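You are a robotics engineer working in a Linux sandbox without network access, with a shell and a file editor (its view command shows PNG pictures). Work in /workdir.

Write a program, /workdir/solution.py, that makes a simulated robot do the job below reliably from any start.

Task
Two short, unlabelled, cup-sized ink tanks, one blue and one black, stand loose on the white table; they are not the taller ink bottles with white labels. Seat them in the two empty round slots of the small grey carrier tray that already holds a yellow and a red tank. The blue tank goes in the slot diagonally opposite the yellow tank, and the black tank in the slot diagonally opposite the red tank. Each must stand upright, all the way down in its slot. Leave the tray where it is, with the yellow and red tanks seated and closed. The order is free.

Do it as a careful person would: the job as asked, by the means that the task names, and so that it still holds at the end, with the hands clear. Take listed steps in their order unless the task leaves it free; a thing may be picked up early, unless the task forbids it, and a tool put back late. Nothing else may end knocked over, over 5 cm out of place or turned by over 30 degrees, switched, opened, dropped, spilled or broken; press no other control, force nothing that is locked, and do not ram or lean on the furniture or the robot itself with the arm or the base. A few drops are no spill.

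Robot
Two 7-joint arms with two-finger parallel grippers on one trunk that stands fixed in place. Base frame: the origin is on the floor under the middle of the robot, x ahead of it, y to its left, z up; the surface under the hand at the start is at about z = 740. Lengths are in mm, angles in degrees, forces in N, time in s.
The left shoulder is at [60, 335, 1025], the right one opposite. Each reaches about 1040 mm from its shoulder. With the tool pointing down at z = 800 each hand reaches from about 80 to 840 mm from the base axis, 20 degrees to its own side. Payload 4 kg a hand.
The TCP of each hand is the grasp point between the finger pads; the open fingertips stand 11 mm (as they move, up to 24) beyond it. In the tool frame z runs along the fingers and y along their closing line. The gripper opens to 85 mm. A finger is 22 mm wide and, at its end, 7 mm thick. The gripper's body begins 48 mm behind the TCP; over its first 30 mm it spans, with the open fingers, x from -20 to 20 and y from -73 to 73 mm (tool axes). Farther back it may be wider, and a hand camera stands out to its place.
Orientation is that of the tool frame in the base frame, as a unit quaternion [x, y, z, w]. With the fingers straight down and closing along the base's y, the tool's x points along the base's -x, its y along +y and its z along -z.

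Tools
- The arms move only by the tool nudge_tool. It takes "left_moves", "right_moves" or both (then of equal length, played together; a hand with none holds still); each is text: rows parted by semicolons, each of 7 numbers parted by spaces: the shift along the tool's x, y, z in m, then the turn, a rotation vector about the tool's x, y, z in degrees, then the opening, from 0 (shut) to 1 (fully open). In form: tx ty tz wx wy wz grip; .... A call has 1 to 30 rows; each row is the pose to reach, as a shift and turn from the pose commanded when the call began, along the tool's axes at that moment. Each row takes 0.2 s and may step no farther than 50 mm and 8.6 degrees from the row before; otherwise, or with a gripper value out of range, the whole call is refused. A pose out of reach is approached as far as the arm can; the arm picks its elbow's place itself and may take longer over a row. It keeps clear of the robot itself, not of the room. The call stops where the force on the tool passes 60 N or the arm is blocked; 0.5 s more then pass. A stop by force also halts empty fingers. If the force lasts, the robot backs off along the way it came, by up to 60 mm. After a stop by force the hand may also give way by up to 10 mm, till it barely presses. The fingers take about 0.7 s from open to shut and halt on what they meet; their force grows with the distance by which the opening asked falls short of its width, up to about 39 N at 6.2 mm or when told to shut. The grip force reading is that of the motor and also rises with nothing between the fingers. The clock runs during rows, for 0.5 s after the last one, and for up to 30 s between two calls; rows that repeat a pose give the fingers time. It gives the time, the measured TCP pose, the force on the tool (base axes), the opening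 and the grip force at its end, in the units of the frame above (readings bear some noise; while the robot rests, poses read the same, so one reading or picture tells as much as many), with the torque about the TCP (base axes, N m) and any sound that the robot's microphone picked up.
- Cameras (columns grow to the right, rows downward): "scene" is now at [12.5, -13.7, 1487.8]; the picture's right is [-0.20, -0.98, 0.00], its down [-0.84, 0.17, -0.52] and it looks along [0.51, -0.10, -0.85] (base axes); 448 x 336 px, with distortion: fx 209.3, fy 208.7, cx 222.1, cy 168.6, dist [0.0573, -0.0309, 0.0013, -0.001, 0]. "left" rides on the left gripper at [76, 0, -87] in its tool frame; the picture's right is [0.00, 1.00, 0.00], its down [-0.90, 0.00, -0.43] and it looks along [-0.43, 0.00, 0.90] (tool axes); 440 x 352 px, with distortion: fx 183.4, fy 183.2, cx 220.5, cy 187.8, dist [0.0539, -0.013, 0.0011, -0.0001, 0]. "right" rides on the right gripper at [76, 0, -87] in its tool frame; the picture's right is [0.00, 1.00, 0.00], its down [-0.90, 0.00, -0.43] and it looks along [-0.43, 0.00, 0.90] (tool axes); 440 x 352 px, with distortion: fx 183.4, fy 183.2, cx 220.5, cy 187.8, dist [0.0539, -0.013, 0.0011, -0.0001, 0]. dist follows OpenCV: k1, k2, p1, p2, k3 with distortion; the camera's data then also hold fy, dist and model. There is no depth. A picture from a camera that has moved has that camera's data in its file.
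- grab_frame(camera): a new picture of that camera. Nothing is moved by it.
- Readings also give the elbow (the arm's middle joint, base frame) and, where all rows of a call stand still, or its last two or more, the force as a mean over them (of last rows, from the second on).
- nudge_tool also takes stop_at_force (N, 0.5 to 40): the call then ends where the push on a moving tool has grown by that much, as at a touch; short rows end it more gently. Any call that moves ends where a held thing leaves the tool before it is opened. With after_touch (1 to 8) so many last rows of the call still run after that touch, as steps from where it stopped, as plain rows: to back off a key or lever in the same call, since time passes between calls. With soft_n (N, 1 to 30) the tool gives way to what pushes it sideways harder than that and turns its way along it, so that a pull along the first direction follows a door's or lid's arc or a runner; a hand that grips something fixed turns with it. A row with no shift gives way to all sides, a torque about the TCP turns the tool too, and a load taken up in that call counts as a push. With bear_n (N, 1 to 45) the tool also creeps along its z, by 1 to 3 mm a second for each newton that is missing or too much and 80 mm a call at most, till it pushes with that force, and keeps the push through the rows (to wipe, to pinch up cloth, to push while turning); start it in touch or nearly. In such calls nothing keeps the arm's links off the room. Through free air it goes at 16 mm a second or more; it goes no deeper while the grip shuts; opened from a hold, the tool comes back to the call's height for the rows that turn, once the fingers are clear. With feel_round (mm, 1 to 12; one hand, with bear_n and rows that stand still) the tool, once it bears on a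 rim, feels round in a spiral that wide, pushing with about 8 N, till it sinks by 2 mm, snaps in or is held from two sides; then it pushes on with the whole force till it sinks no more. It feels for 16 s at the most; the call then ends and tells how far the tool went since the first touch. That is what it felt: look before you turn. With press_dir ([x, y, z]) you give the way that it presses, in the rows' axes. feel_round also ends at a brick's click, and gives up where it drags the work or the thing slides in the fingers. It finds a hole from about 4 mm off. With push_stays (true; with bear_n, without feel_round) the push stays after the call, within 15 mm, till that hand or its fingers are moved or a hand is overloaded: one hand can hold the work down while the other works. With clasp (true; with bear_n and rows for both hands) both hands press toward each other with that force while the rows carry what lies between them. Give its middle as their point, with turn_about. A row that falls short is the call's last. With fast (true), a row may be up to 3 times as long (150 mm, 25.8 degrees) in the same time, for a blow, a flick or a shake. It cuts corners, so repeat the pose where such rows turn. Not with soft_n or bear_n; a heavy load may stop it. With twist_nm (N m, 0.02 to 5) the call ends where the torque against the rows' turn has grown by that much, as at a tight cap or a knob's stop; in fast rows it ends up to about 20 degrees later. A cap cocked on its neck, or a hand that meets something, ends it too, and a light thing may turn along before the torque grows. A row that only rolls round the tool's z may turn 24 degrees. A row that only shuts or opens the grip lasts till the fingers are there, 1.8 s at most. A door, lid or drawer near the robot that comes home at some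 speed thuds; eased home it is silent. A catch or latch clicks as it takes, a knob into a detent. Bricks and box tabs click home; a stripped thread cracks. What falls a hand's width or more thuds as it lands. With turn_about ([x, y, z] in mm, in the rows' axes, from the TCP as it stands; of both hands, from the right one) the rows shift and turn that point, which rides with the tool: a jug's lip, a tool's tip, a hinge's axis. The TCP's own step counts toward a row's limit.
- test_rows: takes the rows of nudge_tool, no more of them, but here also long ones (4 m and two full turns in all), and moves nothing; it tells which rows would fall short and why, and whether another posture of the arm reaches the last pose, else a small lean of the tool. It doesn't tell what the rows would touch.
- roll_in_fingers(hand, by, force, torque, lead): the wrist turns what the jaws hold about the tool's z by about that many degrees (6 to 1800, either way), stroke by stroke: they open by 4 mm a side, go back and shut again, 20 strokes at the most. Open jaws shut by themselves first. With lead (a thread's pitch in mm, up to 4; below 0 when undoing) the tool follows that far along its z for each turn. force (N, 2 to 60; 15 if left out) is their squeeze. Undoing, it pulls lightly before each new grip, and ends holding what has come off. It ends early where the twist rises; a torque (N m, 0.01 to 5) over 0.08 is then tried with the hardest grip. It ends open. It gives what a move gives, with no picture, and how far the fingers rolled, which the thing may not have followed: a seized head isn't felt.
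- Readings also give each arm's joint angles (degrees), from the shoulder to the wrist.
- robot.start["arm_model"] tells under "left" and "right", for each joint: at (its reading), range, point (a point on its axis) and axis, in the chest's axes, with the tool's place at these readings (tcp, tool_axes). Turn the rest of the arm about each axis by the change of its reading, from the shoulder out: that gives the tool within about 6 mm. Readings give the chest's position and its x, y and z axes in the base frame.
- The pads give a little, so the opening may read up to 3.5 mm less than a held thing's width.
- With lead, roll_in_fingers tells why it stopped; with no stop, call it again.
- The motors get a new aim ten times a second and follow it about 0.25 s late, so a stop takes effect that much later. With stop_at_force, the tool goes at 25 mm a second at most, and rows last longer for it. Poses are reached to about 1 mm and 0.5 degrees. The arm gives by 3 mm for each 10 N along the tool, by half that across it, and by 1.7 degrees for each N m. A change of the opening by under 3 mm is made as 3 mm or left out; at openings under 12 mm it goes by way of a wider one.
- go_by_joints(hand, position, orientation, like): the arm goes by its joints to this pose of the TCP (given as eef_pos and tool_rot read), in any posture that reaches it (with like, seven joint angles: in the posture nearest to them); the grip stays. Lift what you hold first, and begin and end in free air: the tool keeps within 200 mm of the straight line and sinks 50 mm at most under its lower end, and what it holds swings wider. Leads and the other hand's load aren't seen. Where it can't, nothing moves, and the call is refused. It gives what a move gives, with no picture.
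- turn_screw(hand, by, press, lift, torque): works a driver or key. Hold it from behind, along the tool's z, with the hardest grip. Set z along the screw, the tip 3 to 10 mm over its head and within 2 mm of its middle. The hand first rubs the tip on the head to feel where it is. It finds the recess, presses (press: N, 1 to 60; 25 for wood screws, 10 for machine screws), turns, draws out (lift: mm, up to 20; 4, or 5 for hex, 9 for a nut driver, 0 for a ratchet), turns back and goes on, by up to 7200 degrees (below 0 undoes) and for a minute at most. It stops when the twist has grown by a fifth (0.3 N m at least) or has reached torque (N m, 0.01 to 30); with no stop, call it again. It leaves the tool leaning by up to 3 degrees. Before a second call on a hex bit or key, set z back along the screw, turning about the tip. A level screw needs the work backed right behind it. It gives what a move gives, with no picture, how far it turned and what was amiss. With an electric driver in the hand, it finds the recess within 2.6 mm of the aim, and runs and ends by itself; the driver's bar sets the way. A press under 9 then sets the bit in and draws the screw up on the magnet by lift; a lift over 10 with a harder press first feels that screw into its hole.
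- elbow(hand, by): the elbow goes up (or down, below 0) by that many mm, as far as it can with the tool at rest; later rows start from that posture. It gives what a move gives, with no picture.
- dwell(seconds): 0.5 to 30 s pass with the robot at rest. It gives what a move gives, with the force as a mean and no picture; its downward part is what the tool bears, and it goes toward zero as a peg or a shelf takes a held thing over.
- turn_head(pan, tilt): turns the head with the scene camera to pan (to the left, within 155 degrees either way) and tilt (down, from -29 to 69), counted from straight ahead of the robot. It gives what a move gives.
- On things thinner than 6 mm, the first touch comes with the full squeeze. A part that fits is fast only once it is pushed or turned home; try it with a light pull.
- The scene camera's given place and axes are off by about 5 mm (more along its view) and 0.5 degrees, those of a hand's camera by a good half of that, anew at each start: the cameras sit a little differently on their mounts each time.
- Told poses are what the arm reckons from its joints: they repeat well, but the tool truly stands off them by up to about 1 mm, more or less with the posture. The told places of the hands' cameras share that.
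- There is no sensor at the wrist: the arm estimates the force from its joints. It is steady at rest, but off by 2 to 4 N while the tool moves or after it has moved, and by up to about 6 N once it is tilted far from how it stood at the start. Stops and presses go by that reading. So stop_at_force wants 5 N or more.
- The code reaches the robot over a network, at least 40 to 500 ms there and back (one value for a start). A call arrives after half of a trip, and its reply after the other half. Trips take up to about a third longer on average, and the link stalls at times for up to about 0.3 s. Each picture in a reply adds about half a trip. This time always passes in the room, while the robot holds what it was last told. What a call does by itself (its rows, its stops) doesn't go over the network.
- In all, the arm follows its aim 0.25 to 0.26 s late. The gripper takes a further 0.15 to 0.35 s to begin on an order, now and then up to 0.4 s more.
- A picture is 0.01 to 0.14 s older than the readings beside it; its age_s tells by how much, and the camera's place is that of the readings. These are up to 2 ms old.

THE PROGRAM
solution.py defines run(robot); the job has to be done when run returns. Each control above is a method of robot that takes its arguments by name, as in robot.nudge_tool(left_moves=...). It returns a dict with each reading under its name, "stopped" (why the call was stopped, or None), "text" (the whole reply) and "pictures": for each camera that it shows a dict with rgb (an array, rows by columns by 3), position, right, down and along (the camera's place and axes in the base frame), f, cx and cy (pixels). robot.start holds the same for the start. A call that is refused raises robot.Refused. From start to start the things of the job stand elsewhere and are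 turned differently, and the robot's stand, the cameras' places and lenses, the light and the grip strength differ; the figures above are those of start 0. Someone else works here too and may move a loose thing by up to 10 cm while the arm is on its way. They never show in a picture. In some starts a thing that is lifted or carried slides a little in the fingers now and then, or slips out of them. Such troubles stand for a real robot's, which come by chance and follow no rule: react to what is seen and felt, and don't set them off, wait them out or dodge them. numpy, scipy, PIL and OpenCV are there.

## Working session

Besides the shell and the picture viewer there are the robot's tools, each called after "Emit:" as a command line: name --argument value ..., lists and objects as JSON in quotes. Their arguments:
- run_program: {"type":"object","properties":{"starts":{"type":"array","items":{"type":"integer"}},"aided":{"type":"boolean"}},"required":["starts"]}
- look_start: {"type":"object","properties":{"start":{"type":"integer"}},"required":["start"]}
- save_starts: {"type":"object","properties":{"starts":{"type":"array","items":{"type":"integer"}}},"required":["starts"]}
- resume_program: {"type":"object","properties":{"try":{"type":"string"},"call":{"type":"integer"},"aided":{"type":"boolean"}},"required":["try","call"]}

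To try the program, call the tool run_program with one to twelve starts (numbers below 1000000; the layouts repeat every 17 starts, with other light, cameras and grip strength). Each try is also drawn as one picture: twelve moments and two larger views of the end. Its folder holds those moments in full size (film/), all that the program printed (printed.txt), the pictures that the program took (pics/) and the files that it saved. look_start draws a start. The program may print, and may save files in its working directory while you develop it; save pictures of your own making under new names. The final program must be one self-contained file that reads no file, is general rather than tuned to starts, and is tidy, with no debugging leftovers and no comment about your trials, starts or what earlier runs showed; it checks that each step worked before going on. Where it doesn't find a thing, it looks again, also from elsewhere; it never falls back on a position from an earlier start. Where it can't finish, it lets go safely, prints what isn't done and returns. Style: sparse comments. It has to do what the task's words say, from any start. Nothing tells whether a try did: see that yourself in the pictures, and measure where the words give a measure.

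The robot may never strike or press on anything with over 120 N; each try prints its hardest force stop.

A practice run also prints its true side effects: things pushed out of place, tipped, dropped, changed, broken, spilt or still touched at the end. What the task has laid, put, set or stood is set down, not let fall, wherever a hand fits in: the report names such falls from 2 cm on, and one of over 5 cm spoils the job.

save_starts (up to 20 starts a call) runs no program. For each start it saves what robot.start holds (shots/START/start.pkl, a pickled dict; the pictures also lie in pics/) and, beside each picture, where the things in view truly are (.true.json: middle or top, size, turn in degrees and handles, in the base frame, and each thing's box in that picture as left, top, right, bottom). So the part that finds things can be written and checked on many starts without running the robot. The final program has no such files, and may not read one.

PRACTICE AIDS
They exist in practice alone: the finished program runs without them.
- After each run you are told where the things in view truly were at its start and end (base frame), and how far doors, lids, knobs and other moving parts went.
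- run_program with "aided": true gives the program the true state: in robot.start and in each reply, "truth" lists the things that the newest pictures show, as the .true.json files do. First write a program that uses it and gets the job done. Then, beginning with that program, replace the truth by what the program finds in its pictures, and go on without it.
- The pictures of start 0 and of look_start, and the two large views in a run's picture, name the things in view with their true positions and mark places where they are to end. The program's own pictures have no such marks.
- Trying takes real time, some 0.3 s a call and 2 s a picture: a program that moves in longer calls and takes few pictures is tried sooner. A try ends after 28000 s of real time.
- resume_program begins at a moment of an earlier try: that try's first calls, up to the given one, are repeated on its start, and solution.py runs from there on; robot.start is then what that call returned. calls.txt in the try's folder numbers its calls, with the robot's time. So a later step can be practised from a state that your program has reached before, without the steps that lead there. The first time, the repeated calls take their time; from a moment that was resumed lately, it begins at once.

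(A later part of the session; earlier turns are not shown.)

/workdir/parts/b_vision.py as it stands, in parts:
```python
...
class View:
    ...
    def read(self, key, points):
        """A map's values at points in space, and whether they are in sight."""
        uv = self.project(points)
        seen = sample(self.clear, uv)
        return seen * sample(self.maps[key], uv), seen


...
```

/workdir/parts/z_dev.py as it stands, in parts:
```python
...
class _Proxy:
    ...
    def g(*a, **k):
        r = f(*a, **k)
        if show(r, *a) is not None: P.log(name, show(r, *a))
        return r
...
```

```bash
cd /workdir; sed -n 1,420p parts/d_job.py
```

```text
# ---------------------------------------------------------------- moving

# Stances with y and az counted outward.
REST, REST_JOINTS = (420, 430, 1010, 0, 25), [-5, 1, -19, 121, 11, 34, -23]
OUTLOOKS = [(400, 270, 1000, 0, 25), (580, 240, 1000, 0, 28)]
MIDDLE_OUTLOOKS = [(560, -20, 1000, 0, 28), (410, 0, 1000, 0, 22)]
MORE_OUTLOOKS = [(640, 340, 1060, 0, 25), (620, 60, 1060, -15, 25), (340, 120, 1080, 0, 15)]


def mirrored(hand, stance):
    return np.array(stance, float) * (1, SIDE[hand], 1, SIDE[hand], 1)


class Arm:
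    """One hand. Rows count from the pose last commanded, which is tracked in aim."""

    def __init__(self, robot, hand):
        self.robot, self.hand, self.reply = robot, hand, robot.start
        self.opening, self.mount, self.camera_offsets = WIDE, np.zeros(6), []
        self.resync(-180 * SIDE[hand])

    @property
    def pose(self):
        return Pose(np.array(self.reply[f"{self.hand}_eef_pos"], float),
                    Rotation.from_quat(self.reply[f"{self.hand}_tool_rot"]).as_matrix())

    @property
    def width(self):
        return self.reply[f"{self.hand}_grip_width"]

    @property
    def holding(self):
        return self.opening == 0 and self.width > 6

    def resync(self, near_az):
        self.aim = self.pose
        _, y, z = self.aim.axes.T
        az = near_az + wrap(bearing(y) + 90 - near_az)
        self.stance = np.array([*self.aim.p, az, np.degrees(np.arctan2(z @ heading(az), -z[2]))])

    def rows(self, stances):
        rows = [(*self.aim.to_local(pose.p) / 1000, *self.aim.turn_to(pose), self.opening / WIDE)
                for pose in map(Pose.of, stances)]
        return {f"{self.hand}_moves": ";".join(" ".join(f"{v:.5f}" for v in row) for row in rows)}

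    def can_reach(self, stances):
        path = between([self.stance, *stances], 400, 40)[1:]
        return "short" not in self.robot.test_rows(**self.rows(path))["text"]

    def move(self, *stances, step=35.0, **options):
        """Whether the hand got there."""
        path = between([self.stance, *stances], step)
        for first in range(0, len(path) - 1, 24):
            part = path[first:first + 25]
            self.reply = self.robot.nudge_tool(**self.rows([*part, part[-1]]), **options)
            goal, now = Pose.of(part[-1]), self.pose
            if self.reply["stopped"] or np.linalg.norm(now.p - goal.p) > 5 or np.linalg.norm(goal.turn_to(now)) > 3:
                self.resync(part[:, 3].mean())
                return False
            self.aim = Pose(goal.p + 0.3 * (now.p - goal.p), goal.axes @ spin(goal.turn_to(now), 0.3))
            self.stance = part[-1]
        return True

    def go(self, *stances, **options):
        if self.move(*stances, **options):
            return
        lagging = not self.reply["stopped"] and np.linalg.norm((self.stance - stances[-1])[:3]) < 15
        if not (lagging and self.move(stances[-1], **options)):
            raise Trouble(f"the {self.hand} hand stopped short: {self.reply['stopped'] or 'out of reach'}")

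    def travel(self, stance):
        """Over the top of everything near the work; upright first where the elbow would fold too far."""
        height = max(TRAVEL, min(self.stance[2], stance[2]))
        start, end = (s + RISE * max(height - s[2], 0) for s in (self.stance, stance))
        ways = [start, end], [start, np.append(start[:4], 20), end]
        self.go(*max(ways, key=lambda way: min(reach(self.hand, between(way, 20)[1:]).min(), 5)), stance)
        self.raise_elbow()

    def go_level(self, stance):
        if apart(stance, self.stance) > 0.5:
            self.go(stance + RISE * (self.stance[2] - stance[2]), step=15)

    def lift_to(self, height):
        if height > self.stance[2] + 1:
            self.go(self.stance + RISE * (height - self.stance[2]), step=20)

    def rest(self):
        """Back to a plain posture before the shoulder."""
        stance = mirrored(self.hand, REST)
        if self.stance[2] < TRAVEL + 100:
            try:
                self.travel(stance)
            except Trouble:
                self.move(self.stance + RISE * (stance[2] - self.stance[2]))
        try:
            self.reply = self.robot.go_by_joints(hand=self.hand, position=list(stance[:3]), like=REST_JOINTS,
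                                                 orientation=list(Rotation.from_matrix(tool_axes(stance)).as_quat()))
            self.resync(0)
        except self.robot.Refused:
            self.travel(stance)

    def raise_elbow(self):
        """The arm swings its elbow aside when the wrist is nearly straight; bring it back on top."""
        stance, across = self.stance, heading(natural_az(self.hand, self.aim.to_base(-WRIST * UP)) + 90)
        for _ in range(2):
            if abs(across @ (self.reply[f"{self.hand}_elbow"] - shoulder(self.hand))) > 60:
                self.reply = self.robot.elbow(hand=self.hand, by=200)
                self.resync(stance[3])
                self.go(stance)

    def grip(self, opening):
        self.opening = opening
        row = f"0 0 0 0 0 0 {opening / WIDE:.3f}"
        self.reply = self.robot.nudge_tool(**{f"{self.hand}_moves": f"{row};{row}"})

    def touch_down(self, expected):
        """Go down till the hand or its tank bears, and give its height then. An early stop is tried again."""
        goal, before, loaded = self.stance + RISE * (expected - 10 - self.stance[2]), np.inf, self.holding
        for _ in range(4):
            arrived = self.move(goal, step=2.0, stop_at_force=6)
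            if loaded and not self.holding:
                raise Trouble("the tank slipped out")
            if arrived:
                raise Trouble("nothing was felt where it should be")
            height = self.pose.p[2]
            if height < expected + 1.5 or height > before - 1.5:
                break
            before = height
            self.move(self.stance + RISE * 3)
        return height

    def release(self, opening=AJAR, back=0.0):
        self.grip(opening)
        away = shifted(self.stance, -back)
        self.go(away, away + RISE * max(TRAVEL - away[2], 0), step=25)

    def look(self):
        picture = self.robot.grab_frame(camera=self.hand)["pictures"][self.hand]
        position = np.array(picture["position"], float)
        self.camera_offsets.append(position - self.pose.to_base(CAMERA.p))
        axes = np.column_stack([picture[k] for k in ("right", "down", "along")])
        return View(picture, Pose(position - np.mean(self.camera_offsets, 0), axes), self.width, self.mount)

    def look_from(self, stance):
        self.travel(stance)
        if self.opening < WIDE:
            self.grip(WIDE)
        return self.look()


# ---------------------------------------------------------------- the job

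# Offsets from the slot's middle (ahead, left) to feel at; the second is surely on the rim.
RIM_TRIES = [(0, 0), (-6, 0), (0, 0), (2, 0), (-2, 0), (0, 2), (0, -2), (0, 0)]


class Job:
    def __init__(self, robot):
        self.arms = {hand: Arm(robot, hand) for hand in SIDE}
        self.main = self.active = self.arms["right"]
        self.tray = self.desk = None
        self.tray_measured = False
        self.tanks, self.seated, self.ruled_out = {}, set(), {c: [] for c in COLOURS}
        self.levels, self.leeway = {}, dict.fromkeys(COLOURS, 1.0)

    def use(self, arm):
        """Make room for this arm."""
        if arm is not self.active:
            self.active.rest()
            self.active = arm
        return arm

    def survey(self):
        views = []
        for rounds in ({"left": [REST] + OUTLOOKS, "right": OUTLOOKS + MIDDLE_OUTLOOKS}, dict.fromkeys(SIDE, MORE_OUTLOOKS)):
            for hand, places in rounds.items():
                arm = self.use(self.arms[hand])
                views += [arm.look_from(mirrored(hand, place)) for place in places]
            patch = Patch(views, (400, -520), (1000, 560), 3.0)
            score, tray = patch.find_tray()
            if score < 0.25:
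                continue
            if not self.tray_measured or apart(tray.p, self.tray.p) > 12:
                self.tray, self.tray_measured = tray, False
            for colour in set(COLOURS) - self.seated:
                score, self.tanks[colour] = patch.find_tank(colour, self.tray, self.ruled_out[colour])
                if score < 0.35:
                    del self.tanks[colour]
            self.desk = Desk(views, self.tray, self.tanks.values())
            if len(self.tanks) == len(COLOURS):
                return
        if self.tray is None:
            raise Trouble("the tray is not in sight")

    def feet(self):
        return [tank.spine()[0] for tank in self.tanks.values()]

    def measure_tray(self):
        self.main = max(self.arms.values(), key=lambda a: reach(a.hand, seat_stance(self.tray, "blue")))
        arm = self.use(self.main)
        az, side = self.tray.entry("black"), self.tray.side
        views = [arm.look_from(stance_at(self.tray.p, az + side * turn, back, rise, tilt))
                 for turn, back, rise, tilt in ((-35, 130, 145, 45), (0, 190, 230, 35), (0, 125, 135, 45))]
        tray, mount, fit = calibrate(views, self.tray, self.feet())
        if fit < 0.6:
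            self.desk = None
            raise Trouble("the tray's slots are not clear to see")
        self.tray, arm.mount, self.tray_measured = tray, mount, True

    def inspect(self, colour):
        """Look at a tank from both sides and from above, and put right what is known of it."""
        p = np.append(self.tanks[colour].p[:2], TABLE)

        def hover(arm):
            return stance_at(p, natural_az(arm.hand, p), SHALLOW, TRAVEL - TABLE)

        arm = self.use(max(self.arms.values(), key=lambda a: min(reach(a.hand, hover(a)), 50) + 30 * (a is self.main)))
        stances = [shifted(hover(arm), -45, aside) + RISE * 20 for aside in (70, -70)] + [hover(arm)]
        views = [arm.look_from(self.desk.drawn_in(stance)) for stance in stances]
        score, tank = Patch(views, p - 150, p + 150, 2.0).find_tank(colour, self.tray)
        if score < 0.42:
            self.ruled_out[colour] = self.ruled_out[colour][-1:] + [p]
            self.desk = None
            raise Trouble(f"the {colour} tank is not where it was")
        self.tanks[colour] = tank
        if apart(tank.p, p) > 25:
            return False
        if not tank.lying:
            self.tanks[colour] = locate(views[-1], colour, tank) or tank
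        return True

    def plan(self, colour, to_tray):
        planner = Planner(self.desk, self.tray, self.tanks, colour, self.main.hand)
        for plan in planner.plans(to_tray):
            arm = self.use(self.arms[plan.hand])
            if arm.can_reach([plan.grip + RISE * 80, plan.grip, *plan.path, plan.end]):
                return arm, plan
        self.desk = None
        if self.tanks[colour].lying:
            self.shove(planner.strokes())
        raise Trouble(f"no grip fits the {colour} tank")

    def shove(self, strokes):
        for hand, start, end in strokes:
            arm, above = self.use(self.arms[hand]), start + RISE * (TRAVEL - start[2])
            if arm.can_reach([above, start, end]):
                arm.grip(0)
                arm.travel(above)
                arm.go(start, end, (start + end) / 2, step=5, stop_at_force=8)
                return

    def pick(self, arm, colour, plan):
        """Close on the tank; gives the hand's height at which it stands on the table."""
        tank = self.tanks[colour]
        view = arm.look_from(plan.grip + RISE * (TRAVEL - plan.grip[2]))
        if not still_there(view, colour, tank):
            raise Trouble(f"the {colour} tank has been moved")
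        arm.grip(AJAR)
        arm.go(plan.grip, step=5, stop_at_force=9)
        if not tank.lying:
            seen = locate(arm.look(), colour, tank)
            if seen is None or apart(seen.p, tank.p) > 9:
                raise Trouble(f"the {colour} tank is not between the fingers")
            if apart(seen.p, tank.p) > 1.2:
                arm.go(plan.grip + np.append(seen.p - tank.p, (0, 0)))
            self.tanks[colour] = seen
        arm.grip(0)
        if not 35 < arm.width < 45:
            raise Trouble(f"the fingers did not close on the {colour} tank")
        return arm.pose.p[2] + plan.end[2] - plan.grip[2]

    def carry(self, arm, colour, plan):
        """In short stretches, so that a slip is felt soon."""
        width, tank = arm.width, self.tanks[colour]
        for stance in between([plan.grip, *plan.path], 70, 30)[1:]:
            arrived = arm.move(stance, step=18)
            self.tanks[colour] = replace(tank, p=np.append(shifted(arm.stance, SHALLOW)[:2], tank.p[2]))
            if abs(arm.width - width) > 1.5 or not arrived:
                raise Trouble(f"the {colour} tank slipped, or the hand was stopped")
        arm.raise_elbow()

    def line_up(self, arm, colour, ground):
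        """The held tank stands before its slot and one picture shows both. Gives the stance that
        brings them together, and the tank in the tool's frame."""
        view = arm.look()
        tank, fit = fit_tank(view, colour, Tank(np.append(shifted(arm.stance, SHALLOW)[:2], TABLE)), 2.0)
        self.tanks[colour] = tank
        self.tray, tray_fit = fit_tray(view, self.tray, self.feet())
        if fit < 0.2 or abs((tank.p - view.tool.p) @ heading(arm.stance[3]) - SHALLOW) > 3:
            raise Trouble(f"the {colour} tank has shifted in the fingers")
        if tray_fit < 0.5:
            self.tray_measured = False
            raise Trouble("the tray is not where it was")
        over = np.array([*(view.tool.p + self.tray.slot(colour) - tank.p)[:2], ground, *arm.stance[3:]])
        return over, replace(tank, p=view.tool.to_local(tank.p))

    def approach(self, arm, colour, over, held):
        """Bring the tank over its slot. Gives how far it has slid: its ink then looks smaller."""
        width = arm.width
        arm.lift_to(over[2] + SLOT_RIM + 10)
        arm.go_level(shifted(over, -58))
        view = arm.look()
        seen, fit = fit_tank(view, colour, replace(held, p=view.tool.to_base(held.p)), 2.0)
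        slide = max((view.camera().p[2] - seen.p[2] - INK_HEIGHT) * (held.half / seen.half - 1), 0)
        if fit < 0.2 or slide > 12:
            raise Trouble(f"the {colour} tank slipped")
        arm.lift_to(over[2] + slide + SLOT_RIM + 10)
        for short in (38, 19, 0):
            if abs(arm.width - width) > 1.5:
                raise Trouble(f"the {colour} tank slipped")
            arm.go_level(shifted(over, -short))
            self.tanks[colour] = Tank(np.append(shifted(arm.stance, SHALLOW)[:2], TABLE))
        return slide

    def seat(self, arm, colour, ground):
        """The slot's floor is felt as lying lower than its rim. The rim's height is known from the
        table, or felt anew if the tank has slid."""
        over, held = self.line_up(arm, colour, ground)
        height = ground + SLOT_FLOOR + self.approach(arm, colour, over, held)
        rim = ground + SLOT_RIM + 0.3
        for offset in RIM_TRIES:
            arm.lift_to(height + 9)
            arm.go_level(shifted(over, *offset))
            height = arm.touch_down(rim - SLOT_RIM + SLOT_FLOOR)
            if height < rim - 1.7:
                arm.release(EASED, 22)
                return
            rim = max(rim, height)
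        self.tray_measured = False
        raise Trouble(f"the {colour} tank did not go down in its slot")

    def feel(self, arm, colour, back, top):
        """By how much the surface under the shut fingers, back from a slot, is higher than top."""
        touch = stance_at(np.append(self.tray.slot(colour)[:2], TABLE), self.tray.entry(colour),
                          back + TIP_AHEAD, top + TIP_BELOW)
        arm.go_level(touch)
        arm.go(touch + RISE * 12)
        height = arm.touch_down(touch[2] + 1)
        arm.lift_to(TRAVEL)
        return height - touch[2]

    def check_seats(self, arm, colour):
        """A tank on the rim stands higher: feel the new cap against the table, an earlier one against itself.

        The arm's own error is nearly as large, so more is allowed once a tank has been seated anew."""
        arm.grip(0)
        self.seated.clear()
        self.tanks[colour] = Tank(self.tray.slot(colour))
        self.levels[colour] = self.feel(arm, colour, STANDOFF, 0)
        for c in COLOURS[:COLOURS.index(colour) + 1]:
            level = self.feel(arm, c, 0, SLOT_FLOOR + TANK_HEIGHT)
            if abs(level - self.levels[c]) > self.leeway[c]:
                self.leeway[c] = 1.6
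                raise Trouble(f"the {c} tank may not stand all the way down")
            self.levels[c] = level
            self.seated.add(c)

    def advance(self, colour):
        """Take one tank one step on: out of the way, onto its foot, into reach, or into its slot."""
        blockers = [c for c, tank in self.tanks.items()
                    if c != colour and c not in self.seated and in_the_way(tank, self.tray, colour)]
        colour = (blockers + [colour])[0]
        if not self.inspect(colour):
            return
        on_table = apart(self.tanks[colour].p, self.tray.p) > 70
        arm, plan = self.plan(colour, not blockers)
        expected = self.pick(arm, colour, plan)
        self.carry(arm, colour, plan)
        ground = arm.touch_down(expected)
        if plan.to_tray and on_table and -2.5 < ground - expected < 8:
            self.seat(arm, colour, ground)
            self.check_seats(arm, colour)
        else:
            self.tanks[colour] = Tank(np.append(shifted(arm.stance, SHALLOW)[:2], TABLE))
            arm.release()

    def let_go(self):
        """Set down what is held and take the hand up."""
        arm = self.active
        if arm.holding:
            with suppress(Trouble):
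                arm.touch_down(TABLE + 32)
        if arm.holding:
            arm.grip(EASED)
        arm.move(arm.stance + RISE * max(TRAVEL - arm.stance[2], 0), step=20)
        arm.rest()

    def work(self):
        failures, misses = (Trouble, ValueError, self.main.robot.Refused), 0
        for arm in self.arms.values():
            with suppress(*failures):
                arm.rest()
        for _ in range(60):
            left = [c for c in COLOURS if c not in self.seated]
            if not left or misses > 20:
                break
            try:
                if self.desk is None or left[0] not in self.tanks:
                    self.survey()
                if left[0] not in self.tanks:
                    raise Trouble(f"the {left[0]} tank is not in sight")
                if not self.tray_measured:
                    self.measure_tray()
                self.advance(left[0])
            except failures as trouble:
                print(f"Trying again: {trouble}")
                misses += 1
                with suppress(*failures):
                    self.let_go()
        with suppress(*failures):
            self.let_go()


def run(robot):
    job = Job(robot)
    job.work()
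    for colour in COLOURS:
        print(f"The {colour} tank is seated." if colour in job.seated else f"Not done: the {colour} tank is not seated.")
```

```bash
cd /workdir; cat parts/z_dev.py; cat e14.py; echo ------; cat e15.py; echo -----; cat sl.py; cat lg.sh; cat sub.py; cat doubt.py; cat slides.py; cat knock.py
```

```text
# ---- development wrapper
import pickle, sys, time, traceback
np.set_printoptions(precision=1, suppress=True, linewidth=200)
_run = run
_N = {'blue': 'sealed cyan ink tank', 'black': 'sealed black ink tank'}


class _Proxy:
    def __init__(s, r):
        s.r, s.start, s.Refused, s.T, s.n, s.t = r, r.start, r.Refused, {}, 0, 0
        s.f = open('full.txt', 'w'); s.pics = []

    def log(s, *a):
        print(*a, file=s.f, flush=True)

    def __getattr__(s, name):
        def call(**k):
            s.n += 1
            o = getattr(s.r, name)(**k)
            for t in o.get('truth') or []: s.T[t['name']] = t
            if name == 'nudge_tool':
                h = 'left' if 'left_moves' in k else 'right'; s.t = o['time_s']
                extra = [l[:160] for l in o['text'].split('\n') if not l.startswith(('left_', 'right_', 'time_s', 'chest', 'head', 'stopped', 'left joints', 'right joints'))]
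                s.log('    #%d' % s.n, s.t, h[0], len(k[h + '_moves'].split(';')), np.array(o[h + '_eef_pos']), 'F', np.array(o[h + '_force']), 'w', o[h + '_grip_width'], 'q', np.round(o[h + '_joint angles']).astype(int), 'e', np.round(o[h + '_elbow']).astype(int), (o['stopped'] or '')[:75], extra or '')
            elif name == 'grab_frame':
                s.log('    #%d' % s.n, 'pic', len(s.pics), [(c, s.T[n]['centre'], s.T[n]['yaw'], s.T[n]['tilt']) for c, n in _N.items() if n in s.T])
            elif name == 'test_rows':
                s.log('    #%d' % s.n, name, o['text'][:300].replace('\n', ' | '))
            else:
                h = k['hand']; s.log('    #%d' % s.n, name, h[0], np.array(o[h + '_eef_pos']), 'q', np.round(o[h + '_joint angles']).astype(int))
            return o
        return call


def _spy(owner, name, P, show):
    f = getattr(owner, name) if owner else globals()[name]

    def g(*a, **k):
        r = f(*a, **k)
        if show(r, *a) is not None: P.log(name, show(r, *a))
        return r
    setattr(owner, name, g) if owner else globals().__setitem__(name, g)


def run(robot):
    P = _Proxy(robot)
    _spy(None, 'fit_tank', P, lambda r, *a: (a[1], r[0].p, round(r[0].yaw), round(float(r[0].half), 2), round(float(r[1]), 2)) if len(a) > 3 else None)
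    _spy(None, 'locate', P, lambda r, *a: (a[1], r))
    _spy(Planner, 'strokes', P, lambda r, *a: r[:2])
    _spy(None, 'fit_tray', P, lambda r, *a: (r[0].p, round(r[0].yaw, 1), round(float(r[1]), 2)))
    _spy(None, 'calibrate', P, lambda r, *a: (r[0].p, round(r[0].yaw, 1), r[1], round(float(r[2]), 2)))
    _spy(Patch, 'find_tank', P, lambda r, *a: (a[1], round(r[0], 2), r[1]))
    _spy(Patch, 'find_tray', P, lambda r, *a: (round(r[0], 2), r[1]))
    _spy(Job, 'plan', P, lambda r, *a: (a[1], r[1]))
    _spy(Arm, 'touch_down', P, lambda r, *a: (round(float(r), 1), 'expected', round(float(a[1]), 1)))
    _spy(Job, 'approach', P, lambda r, *a: round(float(r), 1))
    _spy(Job, 'feel', P, lambda r, *a: round(float(r), 1))
    _spy(None, 'still_there', P, lambda r, *a: (a[1], r))
    look = Arm.look

    def logged(self):
        v = look(self)
        P.pics.append(dict(pic=v.pic, told=(v.told.p, v.told.axes), width=self.width, mount=v.mount, hand=self.hand, T=dict(P.T), by=[f.name for f in traceback.extract_stack()[-5:-1]], n=P.n))
        return v
    Arm.look = logged
    plain = print
    globals()['print'] = lambda *a, **k: plain(*a, **k) if k else (plain('%.0fs' % P.t, *a), plain('>>>', *a, file=P.f))
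    try:
        _run(P)
    finally:
        pickle.dump(P.pics, open('views.pkl', 'wb'))
import pickle,numpy as np,sys,os
from collections import defaultdict
exec(''.join(open('parts/%s.py'%p).read() for p in('a_geom','b_vision','c_plan')))
np.set_printoptions(precision=1, suppress=True, linewidth=200)
def mk(V): return View(V['pic'],Pose(*V['told']),V['width'],V['mount'])
if not os.path.exists('pairs.pkl'):
    D=pickle.load(open('ds.pkl','rb')); P=[]; first=None
    for d in D:
        if d['site'] in('line_up','seat'): first=d
        elif d['site']=='approach' and d['T'] and first and first['run']==d['run'] and d['i']-first['i']<6: P.append((first,d))
    pickle.dump(P,open('pairs.pkl','wb'))
P=pickle.load(open('pairs.pkl','rb'))
def slide(first,later,tank,mode):
    eye=first.camera().p
    grid=np.array([(x,y,0) for x,y in product(np.arange(-22,22.1,.7),repeat=2)]); r=np.linalg.norm(grid,axis=1)
    ink=tank.p+grid[r<mode['R']]+UP*INK_HEIGHT
    ink=ink[apart(eye+(ink-eye)*((tank.p[2]+TANK_HEIGHT-eye[2])/(ink[0,2]-eye[2])),tank.p)>10.5]
    cap=tank.p+grid[r<10.5]+UP*TANK_HEIGHT
    pts=np.vstack([ink,cap]); uv=first.project(pts); ok=sample(first.clear,uv)>mode.get('clear',-1); pts=pts[ok]
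    A,B=first.maps['shade'],later.maps['shade']
    if mode.get('hp'): A,B=(x-cv2.GaussianBlur(x,(0,0),mode['hp']) for x in (A,B))
    ref=sample(A,uv[ok]); ahead=heading(bearing(first.tool.axes[:,2]))
    S=np.array([(s,a) for s in np.arange(-3,22,.5) for a in np.arange(-2,2.1,.5)])
    got=sample(B,first.project(pts[None]+(-S[:,:1]*UP+S[:,1:]*ahead)[:,None]))
    if mode['cost']=='ncc':
        g=got-got.mean(1,keepdims=True); q=ref-ref.mean(); sc=g@q/np.linalg.norm(g,axis=1)/np.linalg.norm(q)
    else: sc=1-np.minimum(abs(got-ref),.15).mean(1)/.15
    k=sc.argmax(); return S[k,0],S[k,1],sc[k]
if __name__=='__main__':
    modes=[dict(R=20,cost='ncc'),dict(R=21.5,cost='ncc'),dict(R=20,cost='l1'),dict(R=20,cost='ncc',hp=4),dict(R=21.5,cost='ncc',hp=3)]
    E=[]
    for a,b in P:
        va,vb=mk(a['V']),mk(b['V']); t,_=fit_tank(va,a['colour'],Tank(np.append(a['p'][:2],740)))
        true=(vb.tool.p[2]-va.tool.p[2])-(b['T']['centre'][2]-a['T']['centre'][2])
        r=[slide(va,vb,t,m) for m in modes]; E.append([x[0]-true for x in r])
        if true>2 or max(abs(np.array(E[-1])))>2 or min(x[2] for x in r)<.45: print(a['run'],b['i'],a['colour'],'d%.0f'%apart(va.tool.p,vb.tool.p),'true %.1f'%true,b['T']['tilt'],'|'.join('%.1f %.1f %.2f'%x for x in r))
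    E=np.array(E); print(len(E),E.mean(0),E.std(0),abs(E).max(0))
------
from e14 import *
import glob,re
if not os.path.exists('pairs2.pkl'):
    Q=[]
    for f in sorted(glob.glob('runs/022*/views.pkl')):
        V=pickle.load(open(f,'rb')); first=None;n=0
        for i,v in enumerate(V):
            if 'slidepic' in v['by']:
                if 'line_up' in V[i-1]['by']: first=V[i-1]; n+=1
                c=COLOURS[n-1]; nm={'blue':'sealed cyan ink tank','black':'sealed black ink tank'}[c]
                mkd=lambda v,i:dict(run=f.split('/')[1],i=i,colour=c,V={a:v[a] for a in('pic','told','width','mount')},T=v['T'][nm],p=np.array(v['T'][nm]['centre']))
                Q.append((mkd(first,0),mkd(v,i)))
    pickle.dump(Q,open('pairs2.pkl','wb'))
Q=pickle.load(open('pairs2.pkl','rb'))
if __name__=='__main__':
    modes=[dict(R=20,cost='l1'),dict(R=21.5,cost='l1'),dict(R=21.5,cost='ncc',hp=3)]
    E=[];last=None
    for a,b in Q:
        va,vb=mk(a['V']),mk(b['V'])
        t,_=fit_tank(va,a['colour'],Tank(np.append(a['p'][:2],740)))
        true=(vb.tool.p[2]-va.tool.p[2])-(b['T']['centre'][2]-a['T']['centre'][2])
        r=[slide(va,vb,t,m) for m in modes]; E.append([x[0]-true for x in r])
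        if abs(E[-1][0])>2 or r[0][2]<.45 or b['T']['tilt']>2: print(a['run'],b['i'],a['colour'],'d%.0f'%apart(va.tool.p,vb.tool.p),'true %.1f'%true,b['T']['tilt'],'|'.join('%.1f %.1f %.2f'%x for x in r))
    E=np.array(E); print(len(E),E.mean(0),E.std(0),abs(E).max(0))
-----
import sys,re,glob
for f in sorted(glob.glob('runs/%s*/full.txt'%sys.argv[1])):
    out=[];L=open(f).read().split('\n')
    for i,l in enumerate(L):
        if l.startswith('plan'): out.append('\n  '+re.search(r"'(\w+)'",l)[1]+' '+re.search("hand='(.)",l)[1]+(' T' if 'to_tray=True' in l else ' -')+' tilt'+re.search(r"grip=array\(\[(.*?)\]",l)[1].split(',')[4].strip())
        elif l.startswith('fit_tray'): out.append('[h%s f%s tray%s]'%(*L[i-1].strip(')').split(', ')[-2:],l.strip(')').split(', ')[-1]))
        elif l.startswith('approach'): out.append('s'+l.split()[1])
        elif l.startswith('feel'): out[-1]='F'+l.split()[1]
        elif l.startswith('touch_down'): out.append('t'+l.split('(')[1].split(',')[0])
        elif l.startswith('>>> T') and 'is seated' not in l: out.append('<'+l[18:70]+'>')
    print(f.split('/')[1],' '.join(out))
#!/bin/sh
# lg.sh run [from] [to] : compact log of manipulation
grep -vE '^    #[0-9]+ ([0-9.]+ [lr] .*\]  *$|go_by|elbow|test_rows every)|^find_t|^still_there.*True' runs/$1/full.txt | sed -E 's/array//g; s/np.float64//g; s/ +/ /g; s/Tank\(p=//; s/lying=//; s/path=.*end=/end=/; s/ q \[[^]]*\]//; s/stopped in row ([0-9]+) .*force on the tool.*/TOUCH \1/; s/\.0([],)])/\1/g; s/[][(),]//g; s/'"'"'//g' | awk '/ pic /{k=$0; sub(/.* pic [0-9]+/,"",k); if(k==last) next; last=k} {print}' | cut -c1-${W:-150} | sed -n "${2:-1},${3:-400}p"
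def sub(f,a,b):
    s=open(f).read(); assert s.count(a)==1,(f,a,s.count(a)); open(f,'w').write(s.replace(a,b))
A='parts/a_geom.py';B='parts/b_vision.py';C='parts/c_plan.py';D='parts/d_job.py';Z='parts/z_dev.py'

_feel = Job.feel
def _f(self, arm, colour, back, top):
    P = self.main.robot; v = _feel(self, arm, colour, back, top)
    self.nf = getattr(self, 'nf', 0) + 1
    if self.nf == {750: 5, 800: 4, 850: 4 + int(self.tray.p[1] > -25)}[50 * round(self.tray.p[0] / 50)]: v += 1.4; P.log('forced doubt')
    return v
Job.feel = _f

_seat = Job.seat
def _s(self, arm, colour, ground):
    if getattr(self, 'did' + colour, 0): return _seat(self, arm, colour, ground)
    setattr(self, 'did' + colour, 1)
    over, held = self.line_up(arm, colour, ground)
    home = arm.stance.copy()
    for s in (0, 4, 9, 14):
        if s:
            arm.grip(EASED); arm.go(home + RISE * s); arm.grip(0)
        arm.lift_to(home[2] + s + 20)
        for short in (58, 40, 20, 0):
            arm.go_level(shifted(over, -short)); slidepic(arm)
        arm.go_level(home); arm.touch_down(home[2] + s)
    arm.release()
    raise Trouble('data taken')
def slidepic(arm): return arm.look()
Job.seat = _s

_work = Job.work
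def _w(self):
    P = self.main.robot
    for a in self.arms.values(): a.rest()
    a = self.arms['right']; a.look_from(np.array([450, -50, 1050, 0, 25.])); a.look_from(np.array([620, 0, 1050, 0, 35.]))
    rng = np.random.default_rng(int(sum(P.start['right_joint angles']) * 10) % 1000 + SEED)
    for c in COLOURS:
        p = np.array([*P.T[_N[c]]['centre'][:2], TABLE]); o = np.array(P.T[_N[COLOURS[1 - COLOURS.index(c)]]]['centre'])
        a = self.use(self.arms['left' if p[1] > 150 else 'right']); a.grip(0)
        for _ in range(100):
            d = rng.uniform(-180, 180); q = p + 90 * heading(d)
            tx = P.T['ink tank holder']['centre']
            if tx[0] - 250 < q[0] < tx[0] - 30 and apart(q, np.array(tx)) > 100 and apart(q, o) > 70 and apart(p - 30 * heading(d), o) > 70: break
        s = stance_at(p - 25 * heading(d), natural_az(a.hand, p), TIP_AHEAD, 76 + TIP_BELOW)
        a.travel(s + RISE * 40); a.go(s); a.go(s + np.append(68 * heading(d), (0, 0)), step=10); a.lift_to(TRAVEL + 40); a.look(); a.grip(WIDE)
        P.log('knocked', c, d, P.T[_N[c]])
    self.use(self.arms['right']).rest()
    _work(self)
Job.work = _w
SEED = 0
```

```bash
cd /workdir; cat e16.py; ls runs | tail -40; cat > e17.py <<'E'
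import glob,re,numpy as np
rows=[]
for f in sorted(glob.glob('runs/01[1-9]*/full.txt')+glob.glob('runs/02[01]*/full.txt')):
    L=open(f).read().split('\n')
    for i,l in enumerate(L):
        if l.startswith('plan'):
            c=re.search(r"'(\w+)'",l)[1]; g=[float(x) for x in re.search(r"grip=array\(\[(.*?)\]",l)[1].split(',')]
            if g[4]!=45: continue
            yaw=None;w=None
            for m in L[i+1:i+25]:
                if m.startswith('plan'):break
                t=re.search(r"\('%s', \[(.*?)\], (\S+), (\S+)\)"%c,m)
                if t and w is None: yaw=float(t[2])
                t=re.search(r" w (\S+) ",m)
                if t and 30<float(t[1])<46: w=float(t[1]); break
            if yaw is not None and w: rows.append((abs((g[3]-yaw-45+45)%90-45),w,f.split('/')[1],c,'to_tray=True' in l))
for r in sorted(rows): print('%.0f %.1f'%r[:2],r[2][4:].replace('start',''),end=' | ')
E
python3 e17.py
```

```text
import pickle,numpy as np,sys
from collections import defaultdict
from multiprocessing import Pool
exec(''.join(open('parts/%s.py'%p).read() for p in('a_geom','b_vision','c_plan')))
D=[d for d in pickle.load(open('ds.pkl','rb')) if d['site'] in sys.argv[1].split(',') and d['T'] and d['T']['tilt']<3 and d['T']['centre'][2]<784 and not (d['run']=='021_start41' and d['i']>45)]
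def mk(V): return View(V['pic'],Pose(*V['told']),V['width'],V['mount'])
def one(d):
    v=mk(d['V']); out={}
    tp=np.array([*d['T']['centre'][:2],740.])
    t,f=fit_tank(v,d['colour'],Tank(tp+(2,-1,0)))
    return d['site'],d['colour'],d['run'],d['i'],wrap(t.yaw-d['T']['yaw'],90),f
if __name__=='__main__':
    R=defaultdict(list)
    for s,c,run,i,e,f in Pool(2).map(one,D): R[s,c].append((abs(e),run[1:3]+run[9:].rjust(3,'_'),i,f))
    for k,x in sorted(R.items()):
        x.sort(reverse=True); print(k,len(x),np.percentile([a[0] for a in x],[50,75,90,100]).round(0),[(round(a),b,c) for a,b,c,f in x[:6]])
013_start12
013_start14
013_start15
013_start16
013_start9
014_start0
014_start9
015_start0
015_start1
015_start14
015_start7
016_start1
016_start12
016_start14
016_start7
017_start1
017_start12
017_start4
017_start9
018_start40
018_start41
018_start42
018_start43
018_start44
018_start45
018_start46
018_start47
019_start9
020_start2
020_start5
020_start9
021_start40
021_start41
021_start42
021_start45
022_start0
022_start12
022_start45
022_start46
022_start7
0 41.2 16 | 0 41.7 13 | 0 41.2 42 | 0 41.1 13 | 0 41.2 8 | 0 41.2 2 | 0 41.3 7 | 0 41.3 41 | 0 41.2 2 | 0 41.6 40 | 0 41.1 0 | 0 41.6 40 | 1 41.1 13 | 1 41.2 5 | 1 41.2 5 | 1 41.1 13 | 1 41.7 0 | 1 41.3 7 | 1 41.6 12 | 1 41.3 3 | 1 41.3 3 | 1 41.1 13 | 1 41.1 0 | 1 41.3 3 | 1 41.3 3 | 1 41.1 13 | 1 41.3 3 | 1 41.3 7 | 1 41.7 13 | 1 41.2 11 | 1 41.2 16 | 1 41.1 0 | 1 41.2 14 | 2 41.2 5 | 2 41.5 45 | 2 41.2 16 | 2 41.2 4 | 2 41.3 3 | 2 41.2 11 | 2 41.7 13 | 2 41.5 45 | 2 41.2 10 | 2 41.5 4 | 2 41.2 42 | 2 41.6 12 | 2 41.7 13 | 3 41.3 1 | 3 41.6 6 | 3 41.6 12 | 3 41.3 3 | 3 41.5 4 | 3 41.3 1 | 3 41.5 2 | 3 41.6 41 | 3 41.6 16 | 3 41.7 0 | 3 42.0 0 | 3 41.5 2 | 4 41.7 0 | 4 42.0 45 | 4 41.6 12 | 4 41.7 9 | 4 41.6 12 | 4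 41.6 42 | 4 42.0 6 | 5 41.6 12 | 5 41.7 9 | 6 41.7 9 | 6 41.6 6 | 6 42.5 3 | 7 41.6 42 | 7 41.7 14 | 7 41.6 15 | 7 41.6 41 | 7 41.6 8 | 7 41.7 14 | 8 41.7 13 | 8 41.6 7 | 8 41.7 13 | 8 41.6 42 | 8 41.7 13 | 8 41.7 3 | 9 41.6 40 | 9 41.6 41 | 9 41.7 3 | 9 41.6 6 | 10 41.5 4 | 10 42.0 0 | 10 41.7 3 | 14 41.6 10 | 16 41.7 9 | 16 41.7 5 | 16 41.7 14 | 16 41.7 13 | 17 41.2 42 | 19 41.2 15 | 22 40.8 9 | 22 40.6 3 | 22 40.7 10 | 22 40.8 13 | 22 40.3 40 | 23 40.4 11 | 28 39.9 9 | 30 39.9 9 | 31 39.9 9 | 35 39.6 10 | 36 39.7 40 | 38 39.1 45 | 40 38.8 8 | 40 39.2 40 | 
```

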